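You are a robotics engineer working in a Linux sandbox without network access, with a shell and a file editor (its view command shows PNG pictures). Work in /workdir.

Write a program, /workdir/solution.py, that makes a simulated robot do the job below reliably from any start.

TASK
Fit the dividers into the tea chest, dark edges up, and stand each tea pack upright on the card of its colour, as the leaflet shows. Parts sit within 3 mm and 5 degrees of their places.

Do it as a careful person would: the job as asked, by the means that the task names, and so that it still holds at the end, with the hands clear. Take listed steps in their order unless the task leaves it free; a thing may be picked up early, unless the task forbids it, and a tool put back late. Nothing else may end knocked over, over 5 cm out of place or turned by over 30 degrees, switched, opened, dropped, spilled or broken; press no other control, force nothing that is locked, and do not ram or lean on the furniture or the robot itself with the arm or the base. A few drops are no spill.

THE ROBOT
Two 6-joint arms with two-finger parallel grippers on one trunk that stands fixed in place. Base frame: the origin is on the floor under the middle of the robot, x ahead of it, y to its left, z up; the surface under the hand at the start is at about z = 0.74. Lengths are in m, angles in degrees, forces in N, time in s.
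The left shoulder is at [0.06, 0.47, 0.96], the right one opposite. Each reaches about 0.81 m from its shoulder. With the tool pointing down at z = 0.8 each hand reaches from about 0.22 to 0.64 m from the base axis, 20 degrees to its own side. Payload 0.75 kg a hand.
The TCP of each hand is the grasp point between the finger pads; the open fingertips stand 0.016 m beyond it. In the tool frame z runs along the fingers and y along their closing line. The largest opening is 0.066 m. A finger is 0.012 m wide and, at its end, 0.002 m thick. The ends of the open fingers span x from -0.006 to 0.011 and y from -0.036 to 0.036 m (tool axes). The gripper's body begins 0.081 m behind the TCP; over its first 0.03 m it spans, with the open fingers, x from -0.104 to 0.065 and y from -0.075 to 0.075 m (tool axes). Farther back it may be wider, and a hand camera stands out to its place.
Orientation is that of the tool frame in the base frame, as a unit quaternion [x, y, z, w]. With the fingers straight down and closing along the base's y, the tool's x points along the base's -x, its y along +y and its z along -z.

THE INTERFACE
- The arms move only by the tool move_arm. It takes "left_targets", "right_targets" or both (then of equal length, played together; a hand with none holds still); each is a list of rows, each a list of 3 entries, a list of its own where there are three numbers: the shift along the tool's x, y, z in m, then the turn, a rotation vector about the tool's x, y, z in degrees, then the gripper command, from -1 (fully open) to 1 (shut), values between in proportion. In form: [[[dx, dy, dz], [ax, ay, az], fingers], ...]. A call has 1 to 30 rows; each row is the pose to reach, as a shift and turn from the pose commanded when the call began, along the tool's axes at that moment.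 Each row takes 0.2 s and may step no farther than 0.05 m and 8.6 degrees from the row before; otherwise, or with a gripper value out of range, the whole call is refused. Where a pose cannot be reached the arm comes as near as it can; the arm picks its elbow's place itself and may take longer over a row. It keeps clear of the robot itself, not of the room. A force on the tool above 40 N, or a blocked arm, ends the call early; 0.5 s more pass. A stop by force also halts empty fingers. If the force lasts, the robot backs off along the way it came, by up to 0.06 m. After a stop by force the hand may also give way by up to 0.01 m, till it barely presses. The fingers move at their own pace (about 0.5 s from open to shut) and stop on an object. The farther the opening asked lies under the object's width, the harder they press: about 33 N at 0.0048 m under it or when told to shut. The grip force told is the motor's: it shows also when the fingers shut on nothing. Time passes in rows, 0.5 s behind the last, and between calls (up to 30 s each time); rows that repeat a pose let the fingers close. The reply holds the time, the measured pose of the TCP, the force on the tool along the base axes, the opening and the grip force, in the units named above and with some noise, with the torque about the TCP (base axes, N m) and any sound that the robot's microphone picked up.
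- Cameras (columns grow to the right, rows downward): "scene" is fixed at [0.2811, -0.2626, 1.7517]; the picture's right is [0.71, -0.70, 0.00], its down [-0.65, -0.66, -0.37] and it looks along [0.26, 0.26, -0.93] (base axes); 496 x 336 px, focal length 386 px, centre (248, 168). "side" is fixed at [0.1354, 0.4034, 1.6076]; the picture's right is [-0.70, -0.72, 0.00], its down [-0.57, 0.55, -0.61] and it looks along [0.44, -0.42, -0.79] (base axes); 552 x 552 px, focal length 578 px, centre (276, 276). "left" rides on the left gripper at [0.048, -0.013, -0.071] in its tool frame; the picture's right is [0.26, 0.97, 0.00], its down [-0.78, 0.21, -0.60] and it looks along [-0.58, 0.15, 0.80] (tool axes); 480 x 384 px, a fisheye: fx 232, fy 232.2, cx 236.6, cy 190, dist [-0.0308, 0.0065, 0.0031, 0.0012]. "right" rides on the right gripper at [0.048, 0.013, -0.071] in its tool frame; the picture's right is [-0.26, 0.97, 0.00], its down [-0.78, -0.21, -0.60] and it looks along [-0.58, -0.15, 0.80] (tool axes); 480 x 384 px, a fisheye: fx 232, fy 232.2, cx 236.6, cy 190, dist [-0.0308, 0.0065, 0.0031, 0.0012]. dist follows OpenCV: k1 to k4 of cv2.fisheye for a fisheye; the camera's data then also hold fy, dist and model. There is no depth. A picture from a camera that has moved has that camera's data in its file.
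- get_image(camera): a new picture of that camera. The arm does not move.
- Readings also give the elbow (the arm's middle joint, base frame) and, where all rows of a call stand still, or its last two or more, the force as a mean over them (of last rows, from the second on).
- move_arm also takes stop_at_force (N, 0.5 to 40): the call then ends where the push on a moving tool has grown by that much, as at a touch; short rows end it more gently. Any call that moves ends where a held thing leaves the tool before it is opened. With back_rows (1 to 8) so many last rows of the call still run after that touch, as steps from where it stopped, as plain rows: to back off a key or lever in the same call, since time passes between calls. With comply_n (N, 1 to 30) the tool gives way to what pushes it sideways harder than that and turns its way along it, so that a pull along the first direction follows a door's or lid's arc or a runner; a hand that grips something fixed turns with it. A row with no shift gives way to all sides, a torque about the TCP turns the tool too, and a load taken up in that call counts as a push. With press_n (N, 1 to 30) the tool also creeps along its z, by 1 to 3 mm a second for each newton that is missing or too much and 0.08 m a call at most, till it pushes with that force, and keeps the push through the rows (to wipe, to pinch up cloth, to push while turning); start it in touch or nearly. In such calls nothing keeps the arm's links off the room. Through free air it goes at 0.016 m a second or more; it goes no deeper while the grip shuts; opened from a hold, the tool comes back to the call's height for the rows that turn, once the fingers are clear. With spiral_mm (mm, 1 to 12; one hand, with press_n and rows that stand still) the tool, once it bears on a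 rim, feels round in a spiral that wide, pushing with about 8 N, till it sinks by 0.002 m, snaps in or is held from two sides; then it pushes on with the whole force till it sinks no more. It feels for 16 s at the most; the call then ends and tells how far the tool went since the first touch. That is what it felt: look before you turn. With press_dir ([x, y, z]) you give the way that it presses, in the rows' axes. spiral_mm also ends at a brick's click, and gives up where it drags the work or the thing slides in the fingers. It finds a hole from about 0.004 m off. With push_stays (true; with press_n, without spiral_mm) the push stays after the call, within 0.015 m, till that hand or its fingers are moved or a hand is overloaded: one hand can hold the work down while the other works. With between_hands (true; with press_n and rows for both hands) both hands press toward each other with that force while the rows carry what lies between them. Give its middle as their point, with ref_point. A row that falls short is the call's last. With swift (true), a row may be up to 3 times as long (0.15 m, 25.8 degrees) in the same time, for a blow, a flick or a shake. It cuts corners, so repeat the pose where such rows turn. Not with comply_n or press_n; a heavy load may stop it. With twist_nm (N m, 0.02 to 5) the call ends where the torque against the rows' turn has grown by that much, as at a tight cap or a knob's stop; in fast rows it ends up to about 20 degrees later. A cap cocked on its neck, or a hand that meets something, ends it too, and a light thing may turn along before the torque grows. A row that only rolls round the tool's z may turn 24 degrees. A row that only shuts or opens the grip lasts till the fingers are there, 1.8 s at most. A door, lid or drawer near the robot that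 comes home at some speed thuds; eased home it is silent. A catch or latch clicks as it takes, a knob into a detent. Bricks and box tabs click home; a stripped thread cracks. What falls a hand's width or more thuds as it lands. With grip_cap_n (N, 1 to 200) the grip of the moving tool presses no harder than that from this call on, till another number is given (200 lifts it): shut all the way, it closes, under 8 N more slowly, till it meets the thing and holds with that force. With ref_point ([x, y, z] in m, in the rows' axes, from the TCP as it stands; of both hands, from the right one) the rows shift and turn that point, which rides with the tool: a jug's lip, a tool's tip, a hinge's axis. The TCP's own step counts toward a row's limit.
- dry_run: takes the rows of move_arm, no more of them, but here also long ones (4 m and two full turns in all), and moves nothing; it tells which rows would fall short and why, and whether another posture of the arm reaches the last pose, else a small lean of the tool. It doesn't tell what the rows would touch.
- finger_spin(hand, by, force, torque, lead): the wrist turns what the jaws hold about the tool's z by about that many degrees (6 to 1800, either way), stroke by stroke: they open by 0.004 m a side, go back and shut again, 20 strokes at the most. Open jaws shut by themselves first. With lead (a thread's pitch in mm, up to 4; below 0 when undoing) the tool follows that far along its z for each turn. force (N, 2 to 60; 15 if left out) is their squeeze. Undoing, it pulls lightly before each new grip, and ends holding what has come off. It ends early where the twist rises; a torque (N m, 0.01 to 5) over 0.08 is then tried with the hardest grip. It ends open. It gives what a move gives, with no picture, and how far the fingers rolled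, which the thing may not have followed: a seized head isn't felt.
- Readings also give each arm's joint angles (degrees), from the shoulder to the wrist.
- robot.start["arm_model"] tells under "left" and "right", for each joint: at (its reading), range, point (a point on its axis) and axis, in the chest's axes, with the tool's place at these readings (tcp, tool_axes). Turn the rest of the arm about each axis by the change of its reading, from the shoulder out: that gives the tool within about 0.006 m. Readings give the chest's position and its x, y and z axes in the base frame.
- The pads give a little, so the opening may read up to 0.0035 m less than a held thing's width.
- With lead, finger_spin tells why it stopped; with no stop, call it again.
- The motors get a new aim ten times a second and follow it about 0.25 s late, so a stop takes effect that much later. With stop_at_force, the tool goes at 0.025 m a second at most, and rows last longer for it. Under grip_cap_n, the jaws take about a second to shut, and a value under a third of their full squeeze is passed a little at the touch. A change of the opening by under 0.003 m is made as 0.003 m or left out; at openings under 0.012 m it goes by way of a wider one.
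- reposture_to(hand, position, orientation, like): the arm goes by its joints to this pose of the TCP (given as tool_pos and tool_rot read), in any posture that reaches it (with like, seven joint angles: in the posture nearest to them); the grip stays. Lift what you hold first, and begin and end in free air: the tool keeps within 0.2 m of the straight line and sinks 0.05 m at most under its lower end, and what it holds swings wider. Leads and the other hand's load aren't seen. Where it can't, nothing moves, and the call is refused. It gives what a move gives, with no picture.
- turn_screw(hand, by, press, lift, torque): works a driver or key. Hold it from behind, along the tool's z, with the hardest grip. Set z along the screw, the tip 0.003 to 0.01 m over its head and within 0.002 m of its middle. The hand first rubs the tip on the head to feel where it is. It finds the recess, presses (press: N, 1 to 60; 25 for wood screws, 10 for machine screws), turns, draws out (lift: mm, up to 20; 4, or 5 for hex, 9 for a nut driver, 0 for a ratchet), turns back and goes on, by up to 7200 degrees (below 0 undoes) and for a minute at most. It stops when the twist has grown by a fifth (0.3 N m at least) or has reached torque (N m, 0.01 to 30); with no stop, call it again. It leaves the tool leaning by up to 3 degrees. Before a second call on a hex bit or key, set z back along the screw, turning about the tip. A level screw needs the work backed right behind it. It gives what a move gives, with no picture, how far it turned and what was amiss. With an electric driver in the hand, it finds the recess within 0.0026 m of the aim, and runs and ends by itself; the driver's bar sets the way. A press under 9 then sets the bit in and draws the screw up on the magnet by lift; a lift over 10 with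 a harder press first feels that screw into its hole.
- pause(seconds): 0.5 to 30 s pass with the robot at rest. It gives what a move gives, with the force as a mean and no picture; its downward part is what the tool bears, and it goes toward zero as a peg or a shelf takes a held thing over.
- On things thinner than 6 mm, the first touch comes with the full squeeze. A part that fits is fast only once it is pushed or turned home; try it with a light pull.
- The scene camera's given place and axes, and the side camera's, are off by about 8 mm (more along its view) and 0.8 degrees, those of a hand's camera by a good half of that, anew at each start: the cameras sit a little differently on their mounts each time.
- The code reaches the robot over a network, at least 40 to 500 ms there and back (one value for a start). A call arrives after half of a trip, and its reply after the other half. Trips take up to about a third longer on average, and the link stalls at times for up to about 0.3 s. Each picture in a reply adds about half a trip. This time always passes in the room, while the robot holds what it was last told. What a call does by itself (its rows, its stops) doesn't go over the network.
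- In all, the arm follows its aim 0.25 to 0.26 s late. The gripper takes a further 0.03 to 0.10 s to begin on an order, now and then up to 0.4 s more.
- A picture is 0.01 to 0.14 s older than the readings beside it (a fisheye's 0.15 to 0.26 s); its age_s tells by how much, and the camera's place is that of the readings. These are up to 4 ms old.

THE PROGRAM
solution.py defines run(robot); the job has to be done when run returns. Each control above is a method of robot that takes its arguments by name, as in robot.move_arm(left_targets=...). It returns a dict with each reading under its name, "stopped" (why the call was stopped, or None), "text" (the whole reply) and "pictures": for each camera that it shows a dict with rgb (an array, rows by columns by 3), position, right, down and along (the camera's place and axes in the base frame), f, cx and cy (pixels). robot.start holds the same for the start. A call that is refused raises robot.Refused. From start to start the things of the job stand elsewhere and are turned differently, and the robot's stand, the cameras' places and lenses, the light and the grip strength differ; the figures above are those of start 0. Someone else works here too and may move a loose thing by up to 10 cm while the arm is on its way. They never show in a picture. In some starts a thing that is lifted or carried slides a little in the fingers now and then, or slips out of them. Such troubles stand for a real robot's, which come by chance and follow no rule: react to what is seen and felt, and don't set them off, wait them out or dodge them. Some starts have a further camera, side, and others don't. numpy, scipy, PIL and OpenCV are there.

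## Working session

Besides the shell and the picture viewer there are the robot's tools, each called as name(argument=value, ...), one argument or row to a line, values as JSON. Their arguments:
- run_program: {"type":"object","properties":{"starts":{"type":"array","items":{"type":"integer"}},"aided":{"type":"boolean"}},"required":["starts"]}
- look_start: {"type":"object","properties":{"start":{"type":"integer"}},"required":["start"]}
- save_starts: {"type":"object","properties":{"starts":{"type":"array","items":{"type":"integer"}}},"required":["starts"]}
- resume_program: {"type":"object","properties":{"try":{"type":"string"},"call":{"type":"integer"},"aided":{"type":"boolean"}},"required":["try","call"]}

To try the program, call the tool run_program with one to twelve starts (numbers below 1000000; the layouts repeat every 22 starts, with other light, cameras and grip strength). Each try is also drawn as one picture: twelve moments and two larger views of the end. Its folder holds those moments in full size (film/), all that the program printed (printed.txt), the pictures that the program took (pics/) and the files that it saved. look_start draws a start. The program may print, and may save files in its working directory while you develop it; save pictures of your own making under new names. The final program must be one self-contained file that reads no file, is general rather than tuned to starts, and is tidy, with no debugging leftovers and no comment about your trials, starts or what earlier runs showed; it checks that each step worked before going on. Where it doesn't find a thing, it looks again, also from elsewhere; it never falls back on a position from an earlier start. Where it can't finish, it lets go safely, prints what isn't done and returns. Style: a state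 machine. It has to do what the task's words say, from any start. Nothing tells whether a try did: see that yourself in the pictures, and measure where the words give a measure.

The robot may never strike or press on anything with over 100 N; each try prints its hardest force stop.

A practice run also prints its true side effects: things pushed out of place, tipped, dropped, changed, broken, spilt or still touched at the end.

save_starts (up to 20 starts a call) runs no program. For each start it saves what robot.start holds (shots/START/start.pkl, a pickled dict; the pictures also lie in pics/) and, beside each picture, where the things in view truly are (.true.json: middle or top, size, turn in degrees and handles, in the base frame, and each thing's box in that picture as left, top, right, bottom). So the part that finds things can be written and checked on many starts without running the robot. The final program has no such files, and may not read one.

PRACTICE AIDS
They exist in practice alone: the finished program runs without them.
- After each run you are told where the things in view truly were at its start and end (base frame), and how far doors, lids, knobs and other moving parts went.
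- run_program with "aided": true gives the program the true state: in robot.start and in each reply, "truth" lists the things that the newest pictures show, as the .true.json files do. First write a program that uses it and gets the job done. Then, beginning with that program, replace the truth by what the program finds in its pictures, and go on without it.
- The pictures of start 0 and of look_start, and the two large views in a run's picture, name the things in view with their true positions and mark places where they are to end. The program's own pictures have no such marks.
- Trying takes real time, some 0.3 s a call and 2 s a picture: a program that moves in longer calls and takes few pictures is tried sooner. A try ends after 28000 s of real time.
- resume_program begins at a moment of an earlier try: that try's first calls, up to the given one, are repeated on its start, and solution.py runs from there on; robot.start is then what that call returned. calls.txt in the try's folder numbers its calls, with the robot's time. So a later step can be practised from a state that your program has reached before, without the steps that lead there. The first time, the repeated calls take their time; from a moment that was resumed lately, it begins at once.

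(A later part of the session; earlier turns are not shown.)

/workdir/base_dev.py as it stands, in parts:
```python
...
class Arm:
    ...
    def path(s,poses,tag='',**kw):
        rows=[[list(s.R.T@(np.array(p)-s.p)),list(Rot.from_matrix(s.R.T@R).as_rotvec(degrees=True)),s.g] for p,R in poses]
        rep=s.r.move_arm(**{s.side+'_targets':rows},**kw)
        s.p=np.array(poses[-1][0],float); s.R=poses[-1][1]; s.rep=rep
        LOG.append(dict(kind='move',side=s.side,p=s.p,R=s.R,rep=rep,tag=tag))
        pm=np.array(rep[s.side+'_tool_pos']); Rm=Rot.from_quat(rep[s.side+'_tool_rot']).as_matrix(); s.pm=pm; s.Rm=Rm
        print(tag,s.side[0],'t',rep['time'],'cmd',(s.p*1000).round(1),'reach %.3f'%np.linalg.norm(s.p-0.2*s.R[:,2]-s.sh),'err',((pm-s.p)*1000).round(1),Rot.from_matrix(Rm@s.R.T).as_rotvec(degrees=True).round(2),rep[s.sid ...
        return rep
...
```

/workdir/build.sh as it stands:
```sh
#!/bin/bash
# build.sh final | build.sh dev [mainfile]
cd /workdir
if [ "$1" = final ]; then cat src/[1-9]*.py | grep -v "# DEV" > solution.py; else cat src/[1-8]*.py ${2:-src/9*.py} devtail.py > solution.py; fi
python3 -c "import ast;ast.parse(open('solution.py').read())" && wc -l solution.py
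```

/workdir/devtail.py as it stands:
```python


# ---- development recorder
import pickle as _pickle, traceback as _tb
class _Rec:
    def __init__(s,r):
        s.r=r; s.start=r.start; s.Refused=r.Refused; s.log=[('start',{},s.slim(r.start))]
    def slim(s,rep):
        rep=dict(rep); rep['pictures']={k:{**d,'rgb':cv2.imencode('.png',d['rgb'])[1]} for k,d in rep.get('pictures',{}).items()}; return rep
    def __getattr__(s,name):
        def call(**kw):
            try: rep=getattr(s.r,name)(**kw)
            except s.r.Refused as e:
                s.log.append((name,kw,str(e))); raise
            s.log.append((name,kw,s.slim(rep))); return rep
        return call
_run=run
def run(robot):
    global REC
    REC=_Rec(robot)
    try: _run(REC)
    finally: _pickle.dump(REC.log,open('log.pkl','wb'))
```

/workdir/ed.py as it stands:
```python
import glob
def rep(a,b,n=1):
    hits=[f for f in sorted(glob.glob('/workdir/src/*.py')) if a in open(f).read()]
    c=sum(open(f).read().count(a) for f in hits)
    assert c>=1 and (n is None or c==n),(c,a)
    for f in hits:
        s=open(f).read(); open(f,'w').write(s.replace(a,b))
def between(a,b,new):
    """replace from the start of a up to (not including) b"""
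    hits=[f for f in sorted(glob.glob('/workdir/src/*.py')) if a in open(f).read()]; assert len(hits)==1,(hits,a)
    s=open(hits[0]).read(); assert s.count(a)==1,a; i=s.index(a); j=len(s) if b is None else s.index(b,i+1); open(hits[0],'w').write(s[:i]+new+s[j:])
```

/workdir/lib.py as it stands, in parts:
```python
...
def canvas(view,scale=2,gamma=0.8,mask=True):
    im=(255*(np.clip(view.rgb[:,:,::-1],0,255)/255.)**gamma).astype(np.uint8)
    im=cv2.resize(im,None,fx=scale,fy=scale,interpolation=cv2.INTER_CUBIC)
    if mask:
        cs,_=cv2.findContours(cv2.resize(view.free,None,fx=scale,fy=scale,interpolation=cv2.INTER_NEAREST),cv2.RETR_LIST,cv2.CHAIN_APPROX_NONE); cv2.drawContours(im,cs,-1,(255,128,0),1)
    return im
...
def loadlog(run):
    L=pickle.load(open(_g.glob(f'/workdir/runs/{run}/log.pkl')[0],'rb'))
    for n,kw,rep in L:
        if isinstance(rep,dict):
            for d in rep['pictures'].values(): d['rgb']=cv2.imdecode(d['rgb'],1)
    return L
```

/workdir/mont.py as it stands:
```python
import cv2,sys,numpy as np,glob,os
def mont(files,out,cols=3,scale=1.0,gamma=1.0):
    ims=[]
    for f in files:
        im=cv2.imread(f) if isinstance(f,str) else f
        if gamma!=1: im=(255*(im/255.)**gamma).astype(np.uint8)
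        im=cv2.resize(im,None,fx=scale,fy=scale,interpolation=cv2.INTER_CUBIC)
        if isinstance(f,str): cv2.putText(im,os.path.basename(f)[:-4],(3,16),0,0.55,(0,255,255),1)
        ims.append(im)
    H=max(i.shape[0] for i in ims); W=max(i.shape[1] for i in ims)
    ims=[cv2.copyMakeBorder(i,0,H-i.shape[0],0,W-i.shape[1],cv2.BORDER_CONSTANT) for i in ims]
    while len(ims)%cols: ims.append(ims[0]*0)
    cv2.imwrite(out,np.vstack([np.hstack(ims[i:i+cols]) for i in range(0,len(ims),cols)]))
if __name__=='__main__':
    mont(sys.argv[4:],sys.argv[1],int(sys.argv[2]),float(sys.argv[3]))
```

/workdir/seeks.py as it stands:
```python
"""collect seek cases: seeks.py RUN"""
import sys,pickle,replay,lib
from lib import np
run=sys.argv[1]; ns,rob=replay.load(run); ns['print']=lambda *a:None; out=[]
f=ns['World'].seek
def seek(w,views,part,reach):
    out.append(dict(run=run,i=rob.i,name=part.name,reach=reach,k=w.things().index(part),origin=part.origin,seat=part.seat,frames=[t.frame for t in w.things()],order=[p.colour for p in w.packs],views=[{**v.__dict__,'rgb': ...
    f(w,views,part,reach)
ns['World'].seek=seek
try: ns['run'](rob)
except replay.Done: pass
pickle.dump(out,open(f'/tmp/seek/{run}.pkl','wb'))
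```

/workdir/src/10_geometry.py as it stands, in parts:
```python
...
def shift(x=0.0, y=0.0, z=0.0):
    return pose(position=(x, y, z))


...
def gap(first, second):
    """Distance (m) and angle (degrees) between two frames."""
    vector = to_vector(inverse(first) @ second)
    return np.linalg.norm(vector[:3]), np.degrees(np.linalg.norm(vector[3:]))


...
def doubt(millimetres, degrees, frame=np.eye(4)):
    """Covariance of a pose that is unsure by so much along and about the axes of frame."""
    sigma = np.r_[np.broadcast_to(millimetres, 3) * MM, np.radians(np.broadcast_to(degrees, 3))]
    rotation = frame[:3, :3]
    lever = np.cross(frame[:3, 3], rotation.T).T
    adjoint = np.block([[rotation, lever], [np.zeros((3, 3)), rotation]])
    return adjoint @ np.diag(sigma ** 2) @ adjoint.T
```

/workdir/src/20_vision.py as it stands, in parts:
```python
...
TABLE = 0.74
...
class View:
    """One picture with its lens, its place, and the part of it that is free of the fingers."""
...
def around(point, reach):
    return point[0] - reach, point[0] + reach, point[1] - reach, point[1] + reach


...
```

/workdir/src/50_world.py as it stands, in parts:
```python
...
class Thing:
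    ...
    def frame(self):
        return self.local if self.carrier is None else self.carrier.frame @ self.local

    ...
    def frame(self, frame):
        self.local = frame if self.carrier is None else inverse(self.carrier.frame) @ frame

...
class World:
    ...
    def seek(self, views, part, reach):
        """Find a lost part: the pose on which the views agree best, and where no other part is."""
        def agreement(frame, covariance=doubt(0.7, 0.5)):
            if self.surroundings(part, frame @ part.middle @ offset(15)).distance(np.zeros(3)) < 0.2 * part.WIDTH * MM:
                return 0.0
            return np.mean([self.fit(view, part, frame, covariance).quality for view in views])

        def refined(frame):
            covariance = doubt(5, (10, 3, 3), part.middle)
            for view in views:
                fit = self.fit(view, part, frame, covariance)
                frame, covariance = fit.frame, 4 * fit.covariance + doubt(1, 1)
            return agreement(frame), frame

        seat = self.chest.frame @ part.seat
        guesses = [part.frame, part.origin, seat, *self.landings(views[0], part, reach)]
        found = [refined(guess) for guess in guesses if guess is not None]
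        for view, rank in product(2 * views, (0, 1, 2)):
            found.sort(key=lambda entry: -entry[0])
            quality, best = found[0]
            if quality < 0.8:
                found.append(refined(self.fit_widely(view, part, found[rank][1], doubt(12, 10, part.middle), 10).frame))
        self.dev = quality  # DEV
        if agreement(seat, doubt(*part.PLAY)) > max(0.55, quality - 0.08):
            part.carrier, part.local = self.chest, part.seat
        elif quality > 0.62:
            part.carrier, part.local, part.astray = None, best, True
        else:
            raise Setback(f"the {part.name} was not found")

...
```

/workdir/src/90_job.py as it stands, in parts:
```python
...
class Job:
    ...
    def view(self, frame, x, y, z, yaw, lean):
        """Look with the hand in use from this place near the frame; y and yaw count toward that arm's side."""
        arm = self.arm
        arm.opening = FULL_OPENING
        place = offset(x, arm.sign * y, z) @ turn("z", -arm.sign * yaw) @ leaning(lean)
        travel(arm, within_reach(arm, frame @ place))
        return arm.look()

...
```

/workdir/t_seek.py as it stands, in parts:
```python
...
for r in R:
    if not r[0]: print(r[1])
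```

```bash
cd /workdir && (python3 seeks.py 035_start70 & python3 seeks.py 035_start73; wait); sed -i "s/if not r\[0\]: print(r\[1\])/print(r[1])/" t_seek.py; sed -i 's/elif quality > 0.62:/elif quality > 0.1:/' src/50_world.py; timeout 550 python3 t_seek.py; sed -i 's/elif quality > 0.1:/elif quality > 0.62:/' src/50_world.py
```

```text
24 good of 53
023-1 86 long divider 0.78 err 9 tilt 0/0 long d 21s
023-1 156 right divider 0.77 err 7 tilt 88/90 short  14s
023-13 87 long divider 0.75 err 5 tilt 90/90 long d 20s
023-13 136 middle divider 0.79 err 5 tilt 21/20 short  16s
023-13 158 middle divider 0.80 err 5 tilt 21/20 short  3s
023-3 75 long divider 0.88 err 3 tilt 92/90 long d 6s
023-3 132 middle divider 0.85 err 3 tilt 99/90 short  4s
023-8 72 long divider 0.95 err 7 tilt 91/90 long d 5s
023-8 194 left divider 0.72 err 4 tilt 96/90 short  16s
023-8 213 left divider 0.74 err 5 tilt 99/90 short  18s
024-15 86 long divider 0.80 err 5 tilt 91/90 long d 22s
024-15 106 long divider 0.77 err 5 tilt 91/90 long d 23s
024-15 163 middle divider 0.82 err 5 tilt 21/20 short  3s
024-15 184 middle divider 0.75 err 15 tilt 128/90 short  19s
024-15 353 blue pack 0.87 err 5 tilt 1/0 blue t 4s
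024-20 92 long divider 0.95 err 6 tilt 91/90 long d 5s
024-20 214 left divider 0.81 err 6 tilt 89/90 short  4s
024-20 322 black pack 0.85 err 3 tilt 122/58 black  5s
024-20 331 black pack 0.86 err 3 tilt 121/58 black  4s
024-20 340 black pack 0.73 err 6 tilt 48/58 black  14s
024-20 349 black pack 0.87 err 7 tilt 120/58 black  6s
024-20 370 blue pack 0.87 err 4 tilt 1/0 blue t 4s
024-30 73 long divider 0.62 err 4 tilt 0/0 long d 22s
024-30 82 long divider 0.57 err 4 tilt 0/0 long d 23s
024-30 91 long divider 0.53 err 5 tilt 2/0 long d 21s
024-30 100 long divider 0.52 err 5 tilt 1/0 long d 22s
024-5 87 long divider 0.88 err 4 tilt 91/90 long d 5s
024-5 180 right divider 0.81 err 4 tilt 89/90 short  3s
024-5 191 left divider 0.78 err 3 tilt 22/20 short  16s
024-5 230 right divider 0.70 err 5 tilt 98/90 short  18s
024-5 311 black pack 0.84 err 6 tilt 89/89 black  4s
024-7 87 long divider 0.82 err 7 tilt 91/90 long d 5s
024-7 138 middle divider 0.77 err 6 tilt 21/20 short  18s
024-7 160 middle divider 0.72 err 7 tilt 91/90 short  22s
024-7 326 blue pack 0.81 err 9 tilt 90/90 blue t 5s
024-7 376 yellow pack 0.53 err 53 tilt 9/0 orange 14s
024-7 385 yellow pack 0.58 err 37 tilt 96/0 orange 14s
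024-7 394 yellow pack 0.52 err 42 tilt 81/0 orange 13s
024-7 463 orange pack 0.47 err 243 tilt 78/0 green  12s
024-7 472 orange pack 0.40 err 206 tilt 101/0 green  14s
024-7 481 orange pack 0.45 err 236 tilt 31/0 green  15s
024-7 490 orange pack 0.45 err 132 tilt 72/0 green  13s
024-8 72 long divider 0.72 err 7 tilt 89/90 long d 22s
024-8 189 right divider 0.76 err 4 tilt 82/82 short  22s
024-8 307 blue pack 0.83 err 4 tilt 45/45 blue t 6s
024-8 316 blue pack 0.84 err 5 tilt 45/45 blue t 14s
024-8 325 blue pack 0.67 err 15 tilt 41/45 blue t 18s
024-8 334 blue pack 0.70 err 7 tilt 41/45 blue t 19s
035-70 72 long divider 0.59 err 4 tilt 1/0 long d 23s
035-70 81 long divider 0.54 err 4 tilt 1/0 long d 23s
035-70 90 long divider 0.52 err 5 tilt 1/0 long d 23s
035-70 99 long divider 0.46 err 8 tilt 2/0 long d 23s
035-73 142 right divider 0.85 err 7 tilt 0/0 short  4s
```

```bash
cd /workdir && cat > /tmp/e4.py <<'EOF'
import sys; sys.path.insert(0,'/workdir')
from ed import rep,between
rep('''        if agreement(seat, doubt(*part.PLAY)) > max(0.55, quality - 0.08):
            part.carrier, part.local = self.chest, part.seat
        elif quality > 0.62:
''','''        fell_back = part.origin is not None and np.less(gap(best, part.origin), (0.02, 10)).all()
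        if agreement(seat, doubt(*part.PLAY)) > max(0.55, quality - 0.08):
            part.carrier, part.local = self.chest, part.seat
        elif quality > (0.45 if fell_back else 0.62):
''')
between('''        """Look for the part from three sides;''','''        views = [self.view(spot''','''        """Look for the part from three sides; each new attempt looks from another height and farther around."""
        attempt = self.failures[self.seek_part, self.part]
        spot = shift(*self.part.frame[:2, 3], TABLE + (0.0, -0.05, 0.04, 0.1)[attempt])
''')
EOF
python3 /tmp/e4.py; for r in 43 73; do python3 trace.py 035_start$r & done; wait; awk '/PRINT pick_part/,0' runs/035_start43/trace.txt | cut -c1-150 | head -24; for r in 43 73; do grep -c "STATE adjust" runs/035_start$r/trace.txt; grep CHECK runs/035_start$r/trace.txt | awk '$5>1.9'; done
```

```text
/workdir/runs/035_start43/trace.txt
/workdir/runs/035_start73/trace.txt
 397 PRINT pick_part: the right arm stopped: stopped in row 12 (right hand): the held thing left the tool; the commanded pose is now the measured one
 397 STATE back_off purple pack t=665
 398 PRINT back_off: the right arm stopped: stopped in row 1 (right hand): the held thing left the tool; the commanded pose is now the measured one
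 398 STATE back_off purple pack t=666
 399    FEEL r [ 431. -258.  931.] err [ 1.  -0.2  1.8] [-0.  -0.1  0. ] w=0.4 F=[-0.2, -0.6, -0.2]
 400    grip (8.4,) w=8.7
 401    move r [ 433. -257.  934.] err [ 0.3 -0.5  3. ] [ 0.1 -0.4  0.1] w=8.7 F=[0.1, -0.7, -0.7]
 401 STATE seek_part purple pack t=670
 402    move r [ 475. -255.  946.] err [ 1.3  1.5 10.9] [ 0.6 -1.3  0. ] w=66.1 F=[-1.6, 0.4, -0.5]
 404    move r [ 361. -206.  936.] err [2.6 0.4 8.4] [ 0.7 -1.4  0.7] w=66.1 F=[1.8, 2.1, 0.3]
 406    move r [ 421. -354.  936.] err [0.1 0.8 4.6] [ 0.5 -0.9 -0. ] w=66.1 F=[-1.9, -0.8, -0.9]
 407    SOUGHT [0.94, 0.94, 0.96] None [ 446. -250.  744.] up [-0.01 -0.    1.  ]
 407 STATE fit_packs purple pack t=678
 407 STATE pick_part purple pack t=678
 408    move r [ 448. -251.  898.] err [ 1.8  1.3 10.2] [ 0.6 -1.2  0. ] w=54.0 F=[-0.2, -0.6, 0.6]
 409       fit purple pack q=0.91 n=153 d= [-2.1 -0.6 -1.1] [0.03 0.42 0.15]
 410    move r [ 447. -251.  854.] err [4.4 2.7 8.8] [ 0.7 -1.3 -0.1] w=54.0 F=[1.0, 0.9, 0.6]
 411    move r [ 447. -251.  854.] err [2.2 1.2 4.8] [ 0.4 -0.9  0.1] w=54.0 F=[1.2, 0.5, 1.8]
 412    move r [ 447. -251.  854.] err [2.  0.4 2.2] [ 0.2 -0.5  0.1] w=54.0 F=[-0.3, -0.6, -0.3]
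 413       fit purple pack q=0.93 n=140 d= [ 0.1 -0.6  0.2] [-0.13 -0.09  0.11]
 414    move r [ 447. -252.  817.] err [1.9 2.  1.3] [ 0.1 -0.5  0.1] w=54.0 F=[0.6, -0.5, 0.7]
 415    move r [ 447. -252.  817.] err [ 1.   0.4 -0. ] [-0.2 -0.2  0.3] w=54.0 F=[1.7, 1.3, -0.6]
 416       fit purple pack q=0.92 n=134 d= [-0.3 -0.7  0.7] [-0.14  0.07 -0.35]
 417    grip (0.0, 10) w=33.8
3
 283    CHECK green pack 2.1 [-0.6 -1.9 -0.2] [ 0.04 -0.07 -0.3 ]
 441    CHECK purple pack 2.5 [-2.2 -0.8 -0.3] [-0.01 -0.12 -0.48]
 491    CHECK black pack 2.3 [ 0.5  2.1 -0.6] [-0.05  0.49  0.03]
0
```

```bash
cd /workdir && ./build.sh dev
```

```text
1836 solution.py
```

run_program(
  starts=[70,76,77,78,79,80,81,82,83,84,85,86],
  aided=true,
)

```text
start 70: the program ran to its end; ended at 422 s after 185 calls; force stops 0; side effects: none; picture: runs/036_start70/film.png
truly, at the start (base frame, m): long divider middle [0.58, 0.294, 0.773], turned -78.0 degrees; short divider middle [0.403, 0.258, 0.773], turned -78.0 degrees; short divider middle [0.462, 0.27, 0.773], turned -78.0 degrees; short divider middle [0.521, 0.282, 0.773], turned -78.0 degrees; black tea pack middle [0.628, -0.375, 0.785], turned -80.0 degrees; blue tea pack middle [0.5, -0.23, 0.785], turned -84.0 degrees; green tea pack middle [0.715, -0.277, 0.785], turned -84.0 degrees; yellow tea pack middle [0.527, -0.391, 0.785], turned -81.0 degrees; red tea pack middle [0.601, -0.213, 0.785], turned -83.0 degrees; orange tea pack middle [0.702, -0.196, 0.785], turned -82.0 degrees; purple tea pack middle [0.514, -0.31, 0.785], turned -79.0 degrees; white tea pack middle [0.615, -0.294, 0.785], turned -78.0 degrees; divider holder middle [0.492, 0.276, 0.753], turned -78.0 degrees; tea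 chest middle [0.522, -0.01, 0.77], turned -81.0 degrees; cocoa drink box middle [0.357, -0.844, 0.757], turned 11.0 degrees; divider tray middle [0.511, 0.28, 0.746], turned -78.0 degrees
truly, at the end (base frame, m): long divider middle [0.521, -0.016, 0.774], turned -87.0 degrees; short divider middle [0.403, 0.258, 0.773], turned -78.0 degrees; short divider middle [0.462, 0.27, 0.773], turned -79.0 degrees; short divider middle [0.521, 0.282, 0.773], turned -79.0 degrees; black tea pack middle [0.628, -0.375, 0.785], turned -80.0 degrees; blue tea pack middle [0.5, -0.23, 0.785], turned -84.0 degrees; green tea pack middle [0.715, -0.277, 0.785], turned -84.0 degrees; yellow tea pack middle [0.527, -0.391, 0.785], turned -81.0 degrees; red tea pack middle [0.601, -0.213, 0.785], turned -83.0 degrees; orange tea pack middle [0.702, -0.196, 0.785], turned -82.0 degrees; purple tea pack middle [0.514, -0.31, 0.785], turned -79.0 degrees; white tea pack middle [0.615, -0.294, 0.785], turned -78.0 degrees; breakfast tray middle [0.341, 0.74, 0.749], turned -81.0 degrees; cocoa drink box middle [0.357, -0.844, 0.757], turned 11.0 degrees
check_part: the long divider is not where it was
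seek_part: the long divider was not found
seek_part: the long divider was not found
pick_fallen_divider: the long divider is not where it was
seek_part: the long divider was not found
pick_fallen_divider: the long divider is not where it was
pick_fallen_divider: the long divider is not where it was
seek_part: the long divider was not found
Not done: the long divider is not in its place.
Not done: the middle divider is not in its place.
Not done: the right divider is not in its place.
Not done: the left divider is not in its place.
Not done: the black pack is not in its place.
Not done: the blue pack is not in its place.
Not done: the green pack is not in its place.
Not done: the yellow pack is not in its place.
Not done: the red pack is not in its place.
Not done: the orange pack is not in its place.
Not done: the purple pack is not in its place.
Not done: the white pack is not in its place.

start 76: the program ran to its end; ended at 736 s after 431 calls; force stops 0; side effects: none; picture: runs/036_start76/film.png
truly, at the start (base frame, m): long divider middle [0.63, 0.312, 0.773], turned -87.0 degrees; short divider middle [0.45, 0.303, 0.773], turned -87.0 degrees; short divider middle [0.51, 0.306, 0.773], turned -87.0 degrees; short divider middle [0.57, 0.309, 0.773], turned -87.0 degrees; black tea pack middle [0.593, -0.363, 0.785], turned -86.0 degrees; blue tea pack middle [0.483, -0.204, 0.785], turned -90.0 degrees; green tea pack middle [0.691, -0.276, 0.785], turned -90.0 degrees; yellow tea pack middle [0.491, -0.368, 0.785], turned -87.0 degrees; red tea pack middle [0.585, -0.199, 0.785], turned -89.0 degrees; orange tea pack middle [0.687, -0.194, 0.785], turned -88.0 degrees; purple tea pack middle [0.487, -0.286, 0.785], turned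 -85.0 degrees; white tea pack middle [0.6, -0.274, 0.785], turned -102.0 degrees; cocoa drink box middle [0.269, -0.797, 0.757], turned 5.0 degrees; raisin box middle [0.394, -0.791, 0.75], turned 1.0 degrees; cheese pack middle [0.509, -0.785, 0.75], turned 4.0 degrees; tea chest middle [0.53, 0.012, 0.77], turned -87.0 degrees
truly, at the end (base frame, m): long divider middle [0.528, 0.008, 0.774], turned -81.0 degrees; short divider middle [0.52, 0.056, 0.774], turned 9.0 degrees; short divider middle [0.535, -0.039, 0.774], turned 9.0 degrees; short divider middle [0.528, 0.008, 0.774], turned 9.0 degrees; black tea pack middle [0.555, 0.086, 0.792], turned -82.0 degrees; blue tea pack middle [0.563, 0.037, 0.792], turned -81.0 degrees; green tea pack middle [0.569, -0.01, 0.792], turned -81.0 degrees; yellow tea pack middle [0.578, -0.057, 0.792], turned -81.0 degrees; red tea pack middle [0.478, 0.073, 0.792], turned -81.0 degrees; orange tea pack middle [0.485, 0.026, 0.792], turned -81.0 degrees; purple tea pack middle [0.492, -0.021, 0.792], turned -81.0 degrees; white tea pack middle [0.5, -0.068, 0.792], turned -80.0 degrees; cocoa drink box middle [0.269, -0.797, 0.757], turned 5.0 degrees; raisin box middle [0.394, -0.791, 0.75], turned 1.0 degrees; breakfast tray middle [0.437, 0.778, 0.749], turned -87.0 degrees; cheese pack middle [0.509, -0.785, 0.75], turned 4.0 degrees

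start 77: the program ran to its end; ended at 652 s after 433 calls; force stops 0; side effects: none; picture: runs/036_start77/film.png
truly, at the start (base frame, m): long divider middle [0.602, 0.33, 0.773], turned -87.0 degrees; short divider middle [0.422, 0.321, 0.773], turned -87.0 degrees; short divider middle [0.482, 0.324, 0.773], turned -87.0 degrees; short divider middle [0.542, 0.327, 0.773], turned -87.0 degrees; black tea pack middle [0.56, -0.344, 0.785], turned -87.0 degrees; blue tea pack middle [0.453, -0.183, 0.785], turned -91.0 degrees; green tea pack middle [0.659, -0.259, 0.785], turned -91.0 degrees; yellow tea pack middle [0.458, -0.347, 0.785], turned -88.0 degrees; red tea pack middle [0.555, -0.18, 0.785], turned -90.0 degrees; orange tea pack middle [0.657, -0.177, 0.785], turned -89.0 degrees; purple tea pack middle [0.455, -0.265, 0.785], turned -86.0 degrees; white tea pack middle [0.557, -0.262, 0.785], turned -85.0 degrees; raisin box middle [0.368, -0.773, 0.75], turned 1.0 degrees; cocoa drink box middle [0.243, -0.78, 0.757], turned 5.0 degrees; cheese pack middle [0.483, -0.767, 0.75], turned 4.0 degrees; divider holder middle [0.512, 0.326, 0.753], turned -87.0 degrees
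truly, at the end (base frame, m): long divider middle [0.499, 0.022, 0.774], turned -75.0 degrees; short divider middle [0.487, 0.068, 0.774], turned 15.0 degrees; short divider middle [0.511, -0.025, 0.774], turned 15.0 degrees; short divider middle [0.5, 0.021, 0.774], turned 15.0 degrees; black tea pack middle [0.518, 0.101, 0.792], turned -75.0 degrees; blue tea pack middle [0.531, 0.055, 0.792], turned -76.0 degrees; green tea pack middle [0.544, 0.007, 0.792], turned -76.0 degrees; yellow tea pack middle [0.555, -0.04, 0.792], turned -75.0 degrees; red tea pack middle [0.443, 0.079, 0.792], turned -75.0 degrees; orange tea pack middle [0.454, 0.035, 0.792], turned -76.0 degrees; purple tea pack middle [0.466, -0.011, 0.792], turned -74.0 degrees; white tea pack middle [0.481, -0.059, 0.792], turned -75.0 degrees; cocoa drink box middle [0.243, -0.78, 0.757], turned 5.0 degrees; raisin box middle [0.368, -0.773, 0.75], turned 1.0 degrees; breakfast tray middle [0.408, 0.796, 0.749], turned -87.0 degrees; cheese pack middle [0.483, -0.767, 0.75], turned 4.0 degrees

start 78: the program ran to its end; ended at 818 s after 455 calls; force stops 0; side effects: none; picture: runs/036_start78/film.png
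truly, at the start (base frame, m): long divider middle [0.628, 0.263, 0.773], turned -93.0 degrees; short divider middle [0.448, 0.273, 0.773], turned -93.0 degrees; short divider middle [0.508, 0.27, 0.773], turned -93.0 degrees; short divider middle [0.568, 0.267, 0.773], turned -93.0 degrees; black tea pack middle [0.523, -0.404, 0.785], turned -92.0 degrees; blue tea pack middle [0.429, -0.235, 0.785], turned -96.0 degrees; green tea pack middle [0.629, -0.327, 0.785], turned -96.0 degrees; yellow tea pack middle [0.421, -0.399, 0.785], turned -93.0 degrees; red tea pack middle [0.531, -0.24, 0.785], turned -95.0 degrees; orange tea pack middle [0.633, -0.246, 0.785], turned -94.0 degrees; purple tea pack middle [0.425, -0.317, 0.785], turned -91.0 degrees; white tea pack middle [0.551, -0.334, 0.785], turned -167.0 degrees; divider holder middle [0.538, 0.268, 0.753], turned -93.0 degrees; divider tray middle [0.558, 0.267, 0.746], turned -93.0 degrees; tea chest middle [0.497, -0.025, 0.77], turned -93.0 degrees; tea tray middle [0.527, -0.322, 0.746], turned -93.0 degrees
truly, at the end (base frame, m): long divider middle [0.494, -0.02, 0.774], turned -91.0 degrees; short divider middle [0.494, 0.028, 0.774], turned -1.0 degrees; short divider middle [0.493, -0.067, 0.774], turned -1.0 degrees; short divider middle [0.493, -0.02, 0.774], turned -1.0 degrees; black tea pack middle [0.533, 0.052, 0.792], turned -90.0 degrees; blue tea pack middle [0.533, 0.004, 0.792], turned -90.0 degrees; green tea pack middle [0.532, -0.044, 0.792], turned -91.0 degrees; yellow tea pack middle [0.532, -0.093, 0.792], turned -91.0 degrees; red tea pack middle [0.455, 0.052, 0.792], turned -91.0 degrees; orange tea pack middle [0.456, 0.003, 0.792], turned -91.0 degrees; purple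 tea pack middle [0.453, -0.043, 0.792], turned -91.0 degrees; white tea pack middle [0.452, -0.091, 0.792], turned -92.0 degrees; cocoa drink box middle [0.156, -0.803, 0.757], turned -1.0 degrees; raisin box middle [0.281, -0.81, 0.75], turned -5.0 degrees; cheese pack middle [0.396, -0.816, 0.75], turned -2.0 degrees; breakfast tray middle [0.483, 0.747, 0.749], turned -93.0 degrees

start 79: the program ran to its end; ended at 843 s after 490 calls; force stops 0; side effects: none; picture: runs/036_start79/film.png
truly, at the start (base frame, m): long divider middle [0.639, 0.325, 0.773], turned -90.0 degrees; short divider middle [0.459, 0.326, 0.773], turned -90.0 degrees; short divider middle [0.519, 0.326, 0.773], turned -90.0 degrees; short divider middle [0.579, 0.326, 0.773], turned -90.0 degrees; black tea pack middle [0.574, -0.383, 0.785], turned -89.0 degrees; blue tea pack middle [0.472, -0.219, 0.785], turned -93.0 degrees; green tea pack middle [0.676, -0.301, 0.785], turned -93.0 degrees; yellow tea pack middle [0.472, -0.383, 0.785], turned -90.0 degrees; red tea pack middle [0.574, -0.219, 0.785], turned -92.0 degrees; orange tea pack middle [0.676, -0.219, 0.785], turned -91.0 degrees; purple tea pack middle [0.472, -0.301, 0.785], turned -88.0 degrees; white tea pack middle [0.574, -0.301, 0.785], turned -87.0 degrees; tea chest middle [0.529, -0.006, 0.77], turned -90.0 degrees; divider holder middle [0.549, 0.326, 0.753], turned -90.0 degrees; divider tray middle [0.569, 0.326, 0.746], turned -90.0 degrees; tea tray middle [0.574, -0.301, 0.746], turned -90.0 degrees
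truly, at the end (base frame, m): long divider middle [0.525, -0.011, 0.774], turned -87.0 degrees; short divider middle [0.522, 0.037, 0.774], turned 3.0 degrees; short divider middle [0.528, -0.058, 0.774], turned 3.0 degrees; short divider middle [0.525, -0.011, 0.774], turned 3.0 degrees; black tea pack middle [0.559, 0.062, 0.792], turned -88.0 degrees; blue tea pack middle [0.562, 0.014, 0.792], turned -87.0 degrees; green tea pack middle [0.566, -0.034, 0.792], turned -87.0 degrees; yellow tea pack middle [0.568, -0.081, 0.792], turned -87.0 degrees; red tea pack middle [0.481, 0.059, 0.792], turned -87.0 degrees; orange tea pack middle [0.484, 0.011, 0.792], turned -87.0 degrees; purple tea pack middle [0.486, -0.036, 0.792], turned -89.0 degrees; white tea pack middle [0.489, -0.085, 0.792], turned -87.0 degrees; cocoa drink box middle [0.228, -0.8, 0.757], turned 2.0 degrees; raisin box middle [0.353, -0.801, 0.75], turned -2.0 degrees; cheese pack middle [0.468, -0.801, 0.75], turned 1.0 degrees; breakfast tray middle [0.476, 0.764, 0.749], turned -90.0 degrees

start 80: the program ran to its end; ended at 349 s after 144 calls; force stops 0; side effects: none; picture: runs/036_start80/film.png
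truly, at the start (base frame, m): long divider middle [0.607, 0.258, 0.773], turned -81.0 degrees; short divider middle [0.429, 0.23, 0.773], turned -81.0 degrees; short divider middle [0.489, 0.239, 0.773], turned -81.0 degrees; short divider middle [0.548, 0.249, 0.773], turned -81.0 degrees; black tea pack middle [0.645, -0.454, 0.785], turned -80.0 degrees; blue tea pack middle [0.52, -0.307, 0.785], turned -84.0 degrees; green tea pack middle [0.734, -0.357, 0.785], turned -84.0 degrees; yellow tea pack middle [0.545, -0.469, 0.785], turned -81.0 degrees; red tea pack middle [0.621, -0.292, 0.785], turned -83.0 degrees; orange tea pack middle [0.722, -0.276, 0.785], turned -82.0 degrees; purple tea pack middle [0.532, -0.388, 0.785], turned -79.0 degrees; white tea pack middle [0.639, -0.388, 0.785], turned 93.0 degrees; cocoa drink box middle [0.367, -0.919, 0.757], turned 11.0 degrees; divider holder middle [0.518, 0.244, 0.753], turned -81.0 degrees; divider tray middle [0.538, 0.247, 0.746], turned -81.0 degrees; raisin box middle [0.491, -0.9, 0.75], turned 7.0 degrees
truly, at the end (base frame, m): long divider middle [0.547, -0.067, 0.774], turned -100.0 degrees; short divider middle [0.429, 0.23, 0.773], turned -81.0 degrees; short divider middle [0.489, 0.239, 0.773], turned -81.0 degrees; short divider middle [0.548, 0.249, 0.773], turned -81.0 degrees; black tea pack middle [0.645, -0.454, 0.785], turned -80.0 degrees; blue tea pack middle [0.52, -0.307, 0.785], turned -84.0 degrees; green tea pack middle [0.734, -0.357, 0.785], turned -84.0 degrees; yellow tea pack middle [0.545, -0.469, 0.785], turned -81.0 degrees; red tea pack middle [0.621, -0.292, 0.785], turned -83.0 degrees; orange tea pack middle [0.722, -0.276, 0.785], turned -82.0 degrees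; purple tea pack middle [0.532, -0.388, 0.785], turned -79.0 degrees; white tea pack middle [0.639, -0.388, 0.785], turned 93.0 degrees; breakfast tray middle [0.374, 0.665, 0.749], turned -81.0 degrees; cocoa drink box middle [0.367, -0.919, 0.757], turned 11.0 degrees
check_part: the long divider is not where it was
pick_fallen_divider: the long divider is not where it was
seek_part: the long divider was not found
seek_part: the long divider was not found
seek_part: the long divider was not found
seek_part: the long divider was not found
Not done: the long divider is not in its place.
Not done: the middle divider is not in its place.
Not done: the right divider is not in its place.
Not done: the left divider is not in its place.
Not done: the black pack is not in its place.
Not done: the blue pack is not in its place.
Not done: the green pack is not in its place.
Not done: the yellow pack is not in its place.
Not done: the red pack is not in its place.
Not done: the orange pack is not in its place.
Not done: the purple pack is not in its place.
Not done: the white pack is not in its place.

start 81: the program ran to its end; ended at 640 s after 434 calls; force stops 0; side effects: none; picture: runs/036_start81/film.png
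truly, at the start (base frame, m): long divider middle [0.63, 0.307, 0.773], turned -91.0 degrees; short divider middle [0.45, 0.31, 0.773], turned -91.0 degrees; short divider middle [0.51, 0.309, 0.773], turned -91.0 degrees; short divider middle [0.57, 0.308, 0.773], turned -91.0 degrees; black tea pack middle [0.53, -0.398, 0.785], turned -92.0 degrees; blue tea pack middle [0.437, -0.229, 0.785], turned -96.0 degrees; green tea pack middle [0.636, -0.322, 0.785], turned -96.0 degrees; yellow tea pack middle [0.428, -0.393, 0.785], turned -93.0 degrees; red tea pack middle [0.538, -0.235, 0.785], turned -95.0 degrees; orange tea pack middle [0.64, -0.24, 0.785], turned -94.0 degrees; purple tea pack middle [0.432, -0.311, 0.785], turned -91.0 degrees; white tea pack middle [0.541, -0.325, 0.785], turned 96.0 degrees; tea chest middle [0.505, -0.02, 0.77], turned -93.0 degrees; divider holder middle [0.54, 0.308, 0.753], turned -91.0 degrees; divider tray middle [0.56, 0.308, 0.746], turned -91.0 degrees
truly, at the end (base frame, m): long divider middle [0.507, -0.015, 0.774], turned -91.0 degrees; short divider middle [0.508, 0.033, 0.774], turned -1.0 degrees; short divider middle [0.506, -0.063, 0.774], turned -1.0 degrees; short divider middle [0.508, -0.015, 0.774], turned -1.0 degrees; black tea pack middle [0.547, 0.055, 0.792], turned -90.0 degrees; blue tea pack middle [0.545, 0.008, 0.792], turned -91.0 degrees; green tea pack middle [0.546, -0.04, 0.792], turned -91.0 degrees; yellow tea pack middle [0.544, -0.087, 0.792], turned -92.0 degrees; red tea pack middle [0.47, 0.059, 0.792], turned -90.0 degrees; orange tea pack middle [0.468, 0.011, 0.792], turned -90.0 degrees; purple tea pack middle [0.467, -0.038, 0.792], turned -91.0 degrees; white tea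 pack middle [0.467, -0.086, 0.792], turned 89.0 degrees; cocoa drink box middle [0.163, -0.797, 0.757], turned -1.0 degrees; raisin box middle [0.287, -0.804, 0.75], turned -5.0 degrees; cheese pack middle [0.402, -0.81, 0.75], turned -2.0 degrees; breakfast tray middle [0.492, 0.752, 0.749], turned -93.0 degrees

start 82: the program ran to its end; ended at 693 s after 471 calls; force stops 0; side effects: none; picture: runs/036_start82/film.png
truly, at the start (base frame, m): long divider middle [0.615, 0.227, 0.773], turned -91.0 degrees; short divider middle [0.435, 0.229, 0.773], turned -91.0 degrees; short divider middle [0.495, 0.228, 0.773], turned -91.0 degrees; short divider middle [0.555, 0.227, 0.773], turned -91.0 degrees; black tea pack middle [0.539, -0.444, 0.785], turned -90.0 degrees; blue tea pack middle [0.438, -0.279, 0.785], turned -94.0 degrees; green tea pack middle [0.641, -0.364, 0.785], turned -94.0 degrees; yellow tea pack middle [0.437, -0.443, 0.785], turned -91.0 degrees; red tea pack middle [0.54, -0.28, 0.785], turned -93.0 degrees; orange tea pack middle [0.642, -0.282, 0.785], turned -92.0 degrees; purple tea pack middle [0.437, -0.361, 0.785], turned -89.0 degrees; white tea pack middle [0.548, -0.347, 0.785], turned -102.0 degrees; tea chest middle [0.497, -0.067, 0.77], turned -91.0 degrees; tea tray middle [0.539, -0.362, 0.746], turned -91.0 degrees; divider holder middle [0.525, 0.228, 0.753], turned -91.0 degrees; divider tray middle [0.545, 0.227, 0.746], turned -91.0 degrees
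truly, at the end (base frame, m): long divider middle [0.5, -0.05, 0.774], turned -105.0 degrees; short divider middle [0.512, -0.003, 0.774], turned -15.0 degrees; short divider middle [0.487, -0.096, 0.774], turned -15.0 degrees; short divider middle [0.5, -0.05, 0.774], turned -15.0 degrees; black tea pack middle [0.557, 0.01, 0.792], turned -105.0 degrees; blue tea pack middle [0.543, -0.038, 0.792], turned -104.0 degrees; green tea pack middle [0.532, -0.083, 0.792], turned -106.0 degrees; yellow tea pack middle [0.516, -0.13, 0.792], turned -106.0 degrees; red tea pack middle [0.479, 0.029, 0.792], turned -105.0 degrees; orange tea pack middle [0.466, -0.017, 0.792], turned -104.0 degrees; purple tea pack middle [0.455, -0.062, 0.792], turned -104.0 degrees; white tea pack middle [0.555, -0.284, 0.761], turned 83.0 degrees; cocoa drink box middle [0.189, -0.859, 0.757], turned 1.0 degrees; raisin box middle [0.314, -0.86, 0.75], turned -3.0 degrees; cheese pack middle [0.429, -0.861, 0.75], turned 0.0 degrees
pick_part: the right arm stopped: stopped in row 10 (right hand): the held thing left the tool; the commanded pose is now the measured one
lettering white pack 0.026811428
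pick_fallen_pack: the white pack cannot be taken where it lies
lettering white pack 0.015093203
pick_fallen_pack: the white pack cannot be taken where it lies
lettering white pack 0.028557621
pick_fallen_pack: the white pack cannot be taken where it lies
lettering white pack 0.015719526
pick_fallen_pack: the white pack cannot be taken where it lies
Not done: the white pack is not in its place.

start 83: the program ran to its end; ended at 704 s after 478 calls; force stops 0; side effects: none; picture: runs/036_start83/film.png
truly, at the start (base frame, m): long divider middle [0.698, 0.231, 0.773], turned -106.0 degrees; short divider middle [0.525, 0.281, 0.773], turned -106.0 degrees; short divider middle [0.583, 0.264, 0.773], turned -106.0 degrees; short divider middle [0.641, 0.248, 0.773], turned -106.0 degrees; black tea pack middle [0.46, -0.368, 0.785], turned -107.0 degrees; blue tea pack middle [0.413, -0.181, 0.785], turned -111.0 degrees; green tea pack middle [0.582, -0.322, 0.785], turned -111.0 degrees; yellow tea pack middle [0.363, -0.337, 0.785], turned -108.0 degrees; red tea pack middle [0.51, -0.212, 0.785], turned -110.0 degrees; orange tea pack middle [0.607, -0.244, 0.785], turned -109.0 degrees; purple tea pack middle [0.388, -0.259, 0.785], turned -106.0 degrees; white tea pack middle [0.479, -0.301, 0.785], turned 71.0 degrees; tea tray middle [0.485, -0.29, 0.746], turned -108.0 degrees; tea chest middle [0.527, 0.003, 0.77], turned -105.0 degrees; breakfast tray middle [0.672, 0.761, 0.749], turned -105.0 degrees
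truly, at the end (base frame, m): long divider middle [0.524, 0.006, 0.774], turned -90.0 degrees; short divider middle [0.524, 0.053, 0.774], turned 0.0 degrees; short divider middle [0.525, -0.042, 0.774], turned 0.0 degrees; short divider middle [0.524, 0.005, 0.774], turned 0.0 degrees; black tea pack middle [0.563, 0.077, 0.792], turned -90.0 degrees; blue tea pack middle [0.564, 0.031, 0.792], turned -90.0 degrees; green tea pack middle [0.563, -0.017, 0.792], turned -90.0 degrees; yellow tea pack middle [0.563, -0.066, 0.792], turned -91.0 degrees; red tea pack middle [0.484, 0.078, 0.792], turned -89.0 degrees; orange tea pack middle [0.485, 0.029, 0.792], turned -89.0 degrees; purple tea pack middle [0.485, -0.019, 0.792], turned -90.0 degrees; white tea pack middle [0.485, -0.067, 0.792], turned 91.0 degrees; raisin box middle [0.154, -0.721, 0.75], turned -17.0 degrees; cheese pack middle [0.265, -0.75, 0.75], turned -14.0 degrees; cocoa drink box middle [0.033, -0.689, 0.757], turned -13.0 degrees

start 84: the program ran to its end; ended at 692 s after 493 calls; force stops 0; side effects: none; picture: runs/036_start84/film.png
truly, at the start (base frame, m): long divider middle [0.609, 0.248, 0.773], turned -88.0 degrees; short divider middle [0.429, 0.244, 0.773], turned -88.0 degrees; short divider middle [0.489, 0.245, 0.773], turned -88.0 degrees; short divider middle [0.549, 0.247, 0.773], turned -88.0 degrees; black tea pack middle [0.552, -0.451, 0.785], turned -89.0 degrees; blue tea pack middle [0.449, -0.287, 0.785], turned -93.0 degrees; green tea pack middle [0.654, -0.368, 0.785], turned -93.0 degrees; yellow tea pack middle [0.45, -0.451, 0.785], turned -90.0 degrees; red tea pack middle [0.551, -0.287, 0.785], turned -92.0 degrees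; orange tea pack middle [0.653, -0.286, 0.785], turned -91.0 degrees; purple tea pack middle [0.45, -0.369, 0.785], turned -88.0 degrees; white tea pack middle [0.552, -0.369, 0.785], turned -87.0 degrees; tea chest middle [0.505, -0.074, 0.77], turned -90.0 degrees; divider holder middle [0.519, 0.246, 0.753], turned -88.0 degrees; divider tray middle [0.539, 0.246, 0.746], turned -88.0 degrees; tea tray middle [0.552, -0.369, 0.746], turned -90.0 degrees
truly, at the end (base frame, m): long divider middle [0.507, -0.052, 0.774], turned -109.0 degrees; short divider middle [0.523, -0.007, 0.774], turned -18.0 degrees; short divider middle [0.492, -0.097, 0.774], turned -19.0 degrees; short divider middle [0.507, -0.053, 0.774], turned -19.0 degrees; black tea pack middle [0.567, 0.003, 0.792], turned -108.0 degrees; blue tea pack middle [0.552, -0.042, 0.792], turned -108.0 degrees; green tea pack middle [0.535, -0.087, 0.792], turned -109.0 degrees; yellow tea pack middle [0.519, -0.133, 0.792], turned -109.0 degrees; red tea pack middle [0.492, 0.027, 0.792], turned -108.0 degrees; orange tea pack middle [0.478, -0.016, 0.792], turned -109.0 degrees; purple tea pack middle [0.461, -0.063, 0.792], turned -109.0 degrees; white tea pack middle [0.446, -0.108, 0.792], turned -110.0 degrees; cocoa drink box middle [0.21, -0.871, 0.757], turned 2.0 degrees; breakfast tray middle [0.446, 0.696, 0.749], turned -90.0 degrees; raisin box middle [0.335, -0.87, 0.75], turned -2.0 degrees

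start 85: the program ran to its end; ended at 816 s after 410 calls; force stops 0; side effects: none; picture: runs/036_start85/film.png
truly, at the start (base frame, m): long divider middle [0.66, 0.284, 0.773], turned -97.0 degrees; short divider middle [0.481, 0.306, 0.773], turned -97.0 degrees; short divider middle [0.541, 0.299, 0.773], turned -97.0 degrees; short divider middle [0.6, 0.291, 0.773], turned -97.0 degrees; black tea pack middle [0.537, -0.412, 0.785], turned -94.0 degrees; blue tea pack middle [0.45, -0.24, 0.785], turned -98.0 degrees; green tea pack middle [0.646, -0.339, 0.785], turned -98.0 degrees; yellow tea pack middle [0.436, -0.403, 0.785], turned -95.0 degrees; red tea pack middle [0.551, -0.248, 0.785], turned -97.0 degrees; orange tea pack middle [0.653, -0.257, 0.785], turned -96.0 degrees; purple tea pack middle [0.443, -0.321, 0.785], turned -93.0 degrees; white tea pack middle [0.544, -0.33, 0.785], turned -92.0 degrees; tea chest middle [0.524, -0.032, 0.77], turned -95.0 degrees; divider holder middle [0.571, 0.295, 0.753], turned -97.0 degrees; divider tray middle [0.591, 0.293, 0.746], turned -97.0 degrees; tea tray middle [0.544, -0.33, 0.746], turned -95.0 degrees
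truly, at the end (base frame, m): long divider middle [0.524, -0.022, 0.774], turned -94.0 degrees; short divider middle [0.528, 0.026, 0.774], turned -3.0 degrees; short divider middle [0.521, -0.069, 0.774], turned -4.0 degrees; short divider middle [0.524, -0.021, 0.774], turned -4.0 degrees; black tea pack middle [0.568, 0.048, 0.792], turned -94.0 degrees; blue tea pack middle [0.565, -0.001, 0.792], turned -94.0 degrees; green tea pack middle [0.562, -0.047, 0.792], turned -94.0 degrees; yellow tea pack middle [0.561, -0.097, 0.792], turned -94.0 degrees; red tea pack middle [0.49, 0.052, 0.792], turned -93.0 degrees; orange tea pack middle [0.487, 0.005, 0.792], turned -93.0 degrees; purple tea pack middle [0.483, -0.043, 0.792], turned -93.0 degrees; white tea pack middle [0.481, -0.091, 0.792], turned -94.0 degrees; cocoa drink box middle [0.158, -0.799, 0.757], turned -3.0 degrees; raisin box middle [0.283, -0.81, 0.75], turned -7.0 degrees; cheese pack middle [0.397, -0.819, 0.75], turned -4.0 degrees; breakfast tray middle [0.535, 0.74, 0.749], turned -95.0 degrees

start 86: the program ran to its end; ended at 670 s after 435 calls; force stops 0; side effects: none; picture: runs/036_start86/film.png
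truly, at the start (base frame, m): long divider middle [0.654, 0.265, 0.773], turned -94.0 degrees; short divider middle [0.474, 0.279, 0.773], turned -94.0 degrees; short divider middle [0.534, 0.274, 0.773], turned -94.0 degrees; short divider middle [0.594, 0.27, 0.773], turned -94.0 degrees; black tea pack middle [0.515, -0.41, 0.785], turned -95.0 degrees; blue tea pack middle [0.432, -0.236, 0.785], turned -99.0 degrees; green tea pack middle [0.626, -0.34, 0.785], turned -99.0 degrees; yellow tea pack middle [0.414, -0.399, 0.785], turned -96.0 degrees; red tea pack middle [0.533, -0.247, 0.785], turned -98.0 degrees; orange tea pack middle [0.635, -0.259, 0.785], turned -97.0 degrees; purple tea pack middle [0.423, -0.317, 0.785], turned -94.0 degrees; white tea pack middle [0.524, -0.329, 0.785], turned -93.0 degrees; tea chest middle [0.513, -0.031, 0.77], turned -96.0 degrees; tea tray middle [0.524, -0.329, 0.746], turned -96.0 degrees
truly, at the end (base frame, m): long divider middle [0.514, -0.023, 0.774], turned -94.0 degrees; short divider middle [0.517, 0.024, 0.774], turned -4.0 degrees; short divider middle [0.511, -0.071, 0.774], turned -4.0 degrees; short divider middle [0.514, -0.024, 0.774], turned -4.0 degrees; black tea pack middle [0.557, 0.045, 0.792], turned -93.0 degrees; blue tea pack middle [0.554, -0.001, 0.792], turned -94.0 degrees; green tea pack middle [0.552, -0.049, 0.792], turned -94.0 degrees; yellow tea pack middle [0.547, -0.097, 0.792], turned -94.0 degrees; red tea pack middle [0.479, 0.052, 0.792], turned -94.0 degrees; orange tea pack middle [0.478, 0.003, 0.792], turned -94.0 degrees; purple tea pack middle [0.472, -0.044, 0.792], turned -94.0 degrees; white tea pack middle [0.471, -0.092, 0.792], turned -94.0 degrees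; raisin box middle [0.249, -0.801, 0.75], turned -8.0 degrees; cocoa drink box middle [0.125, -0.787, 0.757], turned -4.0 degrees; cheese pack middle [0.364, -0.814, 0.75], turned -5.0 degrees; breakfast tray middle [0.545, 0.741, 0.749], turned -96.0 degrees
```

```bash
cd /workdir && for r in 70 80; do python3 trace.py 036_start$r & done; wait; for r in 70 80; do grep -B14 -A1 "PRINT check_part" runs/036_start$r/trace.txt | cut -c1-150; done
```

```text
/workdir/runs/036_start80/trace.txt
/workdir/runs/036_start70/trace.txt
  98       fit long divider q=0.53 n=125 d= [-5.8  0.2 -0.2] [ 0.08  0.62 -0.07]
  98       fit long divider q=0.47 n=109 d= [-5.7  0.1  5.7] [-0.04  0.54 -0.08]
  98       fit long divider q=0.48 n=109 d= [-5.4  0.1 11.6] [-0.04  0.39 -0.11]
  98       fit chest q=0.83 n=241 d= [ 0.4 -0.1 -0.1] [ 0.06 -0.03 -0.04]
  98       fit chest q=0.84 n=241 d= [ 0.4 -0.1 -0.1] [ 0.08 -0.04 -0.03]
  98    SEEN [0.2 0.2 0.1 0.2 0.9 0.3] [0.2 0.6 0.2] [-0.03 -0.08  0.21]
  99    FEEL l [330.   1. 797.] err [-0.3 -0.1 -0. ] [0.  0.1 0. ] w=7.0 F=[-0.3, -0.1, 3.3]  at [ 0.3 -0.2  0.1  0.3  0.6  0.3]
 100    grip (18.0,) w=17.9
 101    move l [330.   0. 857.] err [-0.7  0.4 -2.1] [ 0.   0.1 -0.3] w=17.9 F=[0.2, 0.7, -1.8]
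 101 STATE check_part long divider t=167
 102    move l [329.   1. 852.] err [ 0.7 -0.4  1.2] [-0.2 -0.   0.1] w=65.8 F=[0.6, -0.5, -0.5]
 103       fit chest q=0.92 n=582 d= [ 0.2 -0.9 -0.6] [-0.12  0.07 -0.12]
 103       fit chest q=0.92 n=582 d= [ 0.2 -0.9 -0.6] [-0.13  0.12 -0.13]
 103       fit long divider q=0.49 n=221 d= [0.1 0.2 2.4] [-0.68 -0.62  0.39]
 103 PRINT check_part: the long divider is not where it was
 103 STATE back_off long divider t=169
  77       fit long divider q=0.40 n=210 d= [ 2.2  0.2 -1.7] [0.03 0.8  0.21]
  77       fit long divider q=0.33 n=182 d= [2.2 0.  4. ] [-0.13  1.32  0.24]
  77       fit long divider q=0.32 n=180 d= [ 1.8  0.  10.2] [-0.15  1.24  0.27]
  77       fit chest q=0.83 n=247 d= [ 0.1 -0.   0.1] [-0.   -0.02 -0.  ]
  77       fit chest q=0.83 n=247 d= [ 0.1 -0.   0.1] [-0.   -0.03 -0.  ]
  77    SEEN [0.8 0.2 2.8 0.8 0.5 3.4] [0.8 0.4 3.1] [-0.01 -0.19  0.08]
  78    FEEL l [332. -22. 787.] err [-0.5  0.   0.3] [ 0. -0.  0.] w=6.8 F=[1.2, -1.8, 0.0]  at [ 0.8 -0.3  3.2  0.8  0.   3.7]
  79    grip (18.0,) w=18.0
  80    move l [331. -23. 847.] err [-1.5  1.1 -0.3] [ 0.   0.2 -0.2] w=18.0 F=[0.3, -1.1, -0.7]
  80 STATE check_part long divider t=158
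  81    move l [331. -21. 850.] err [ 0.5 -1.2  1.8] [-0.2  0.1 -0.1] w=65.7 F=[0.7, -0.1, 1.1]
  82       fit chest q=0.92 n=602 d= [-0.3 -0.8 -0.2] [-0.08  0.04 -0.14]
  82       fit chest q=0.92 n=602 d= [-0.3 -0.9 -0.2] [-0.09  0.06 -0.15]
  82       fit long divider q=0.48 n=295 d= [-0.2  0.4  2.7] [-0.68 -0.63  0.16]
  82 PRINT check_part: the long divider is not where it was
  82 STATE back_off long divider t=159
```

```bash
cd /workdir && cat > /tmp/d.py <<'EOF'
import sys; sys.path.insert(0,'/workdir')
from lib import *
ims=[]
for run,I in (('036_start70',(98,103)),('036_start80',(77,82))):
    L=loadlog(run)
    for i in I: ims.append(cv2.imread(f'/tmp/tr/{run}/{i:04d}.jpg')[:520,150:850])
    ims.append(canvas(View(L[i][2]['pictures']['left']),2,0.8,False)[:520,150:850])
mont(ims,'v/m.png',3,0.9)
EOF
python3 /tmp/d.py
```

```text
(no output)
```

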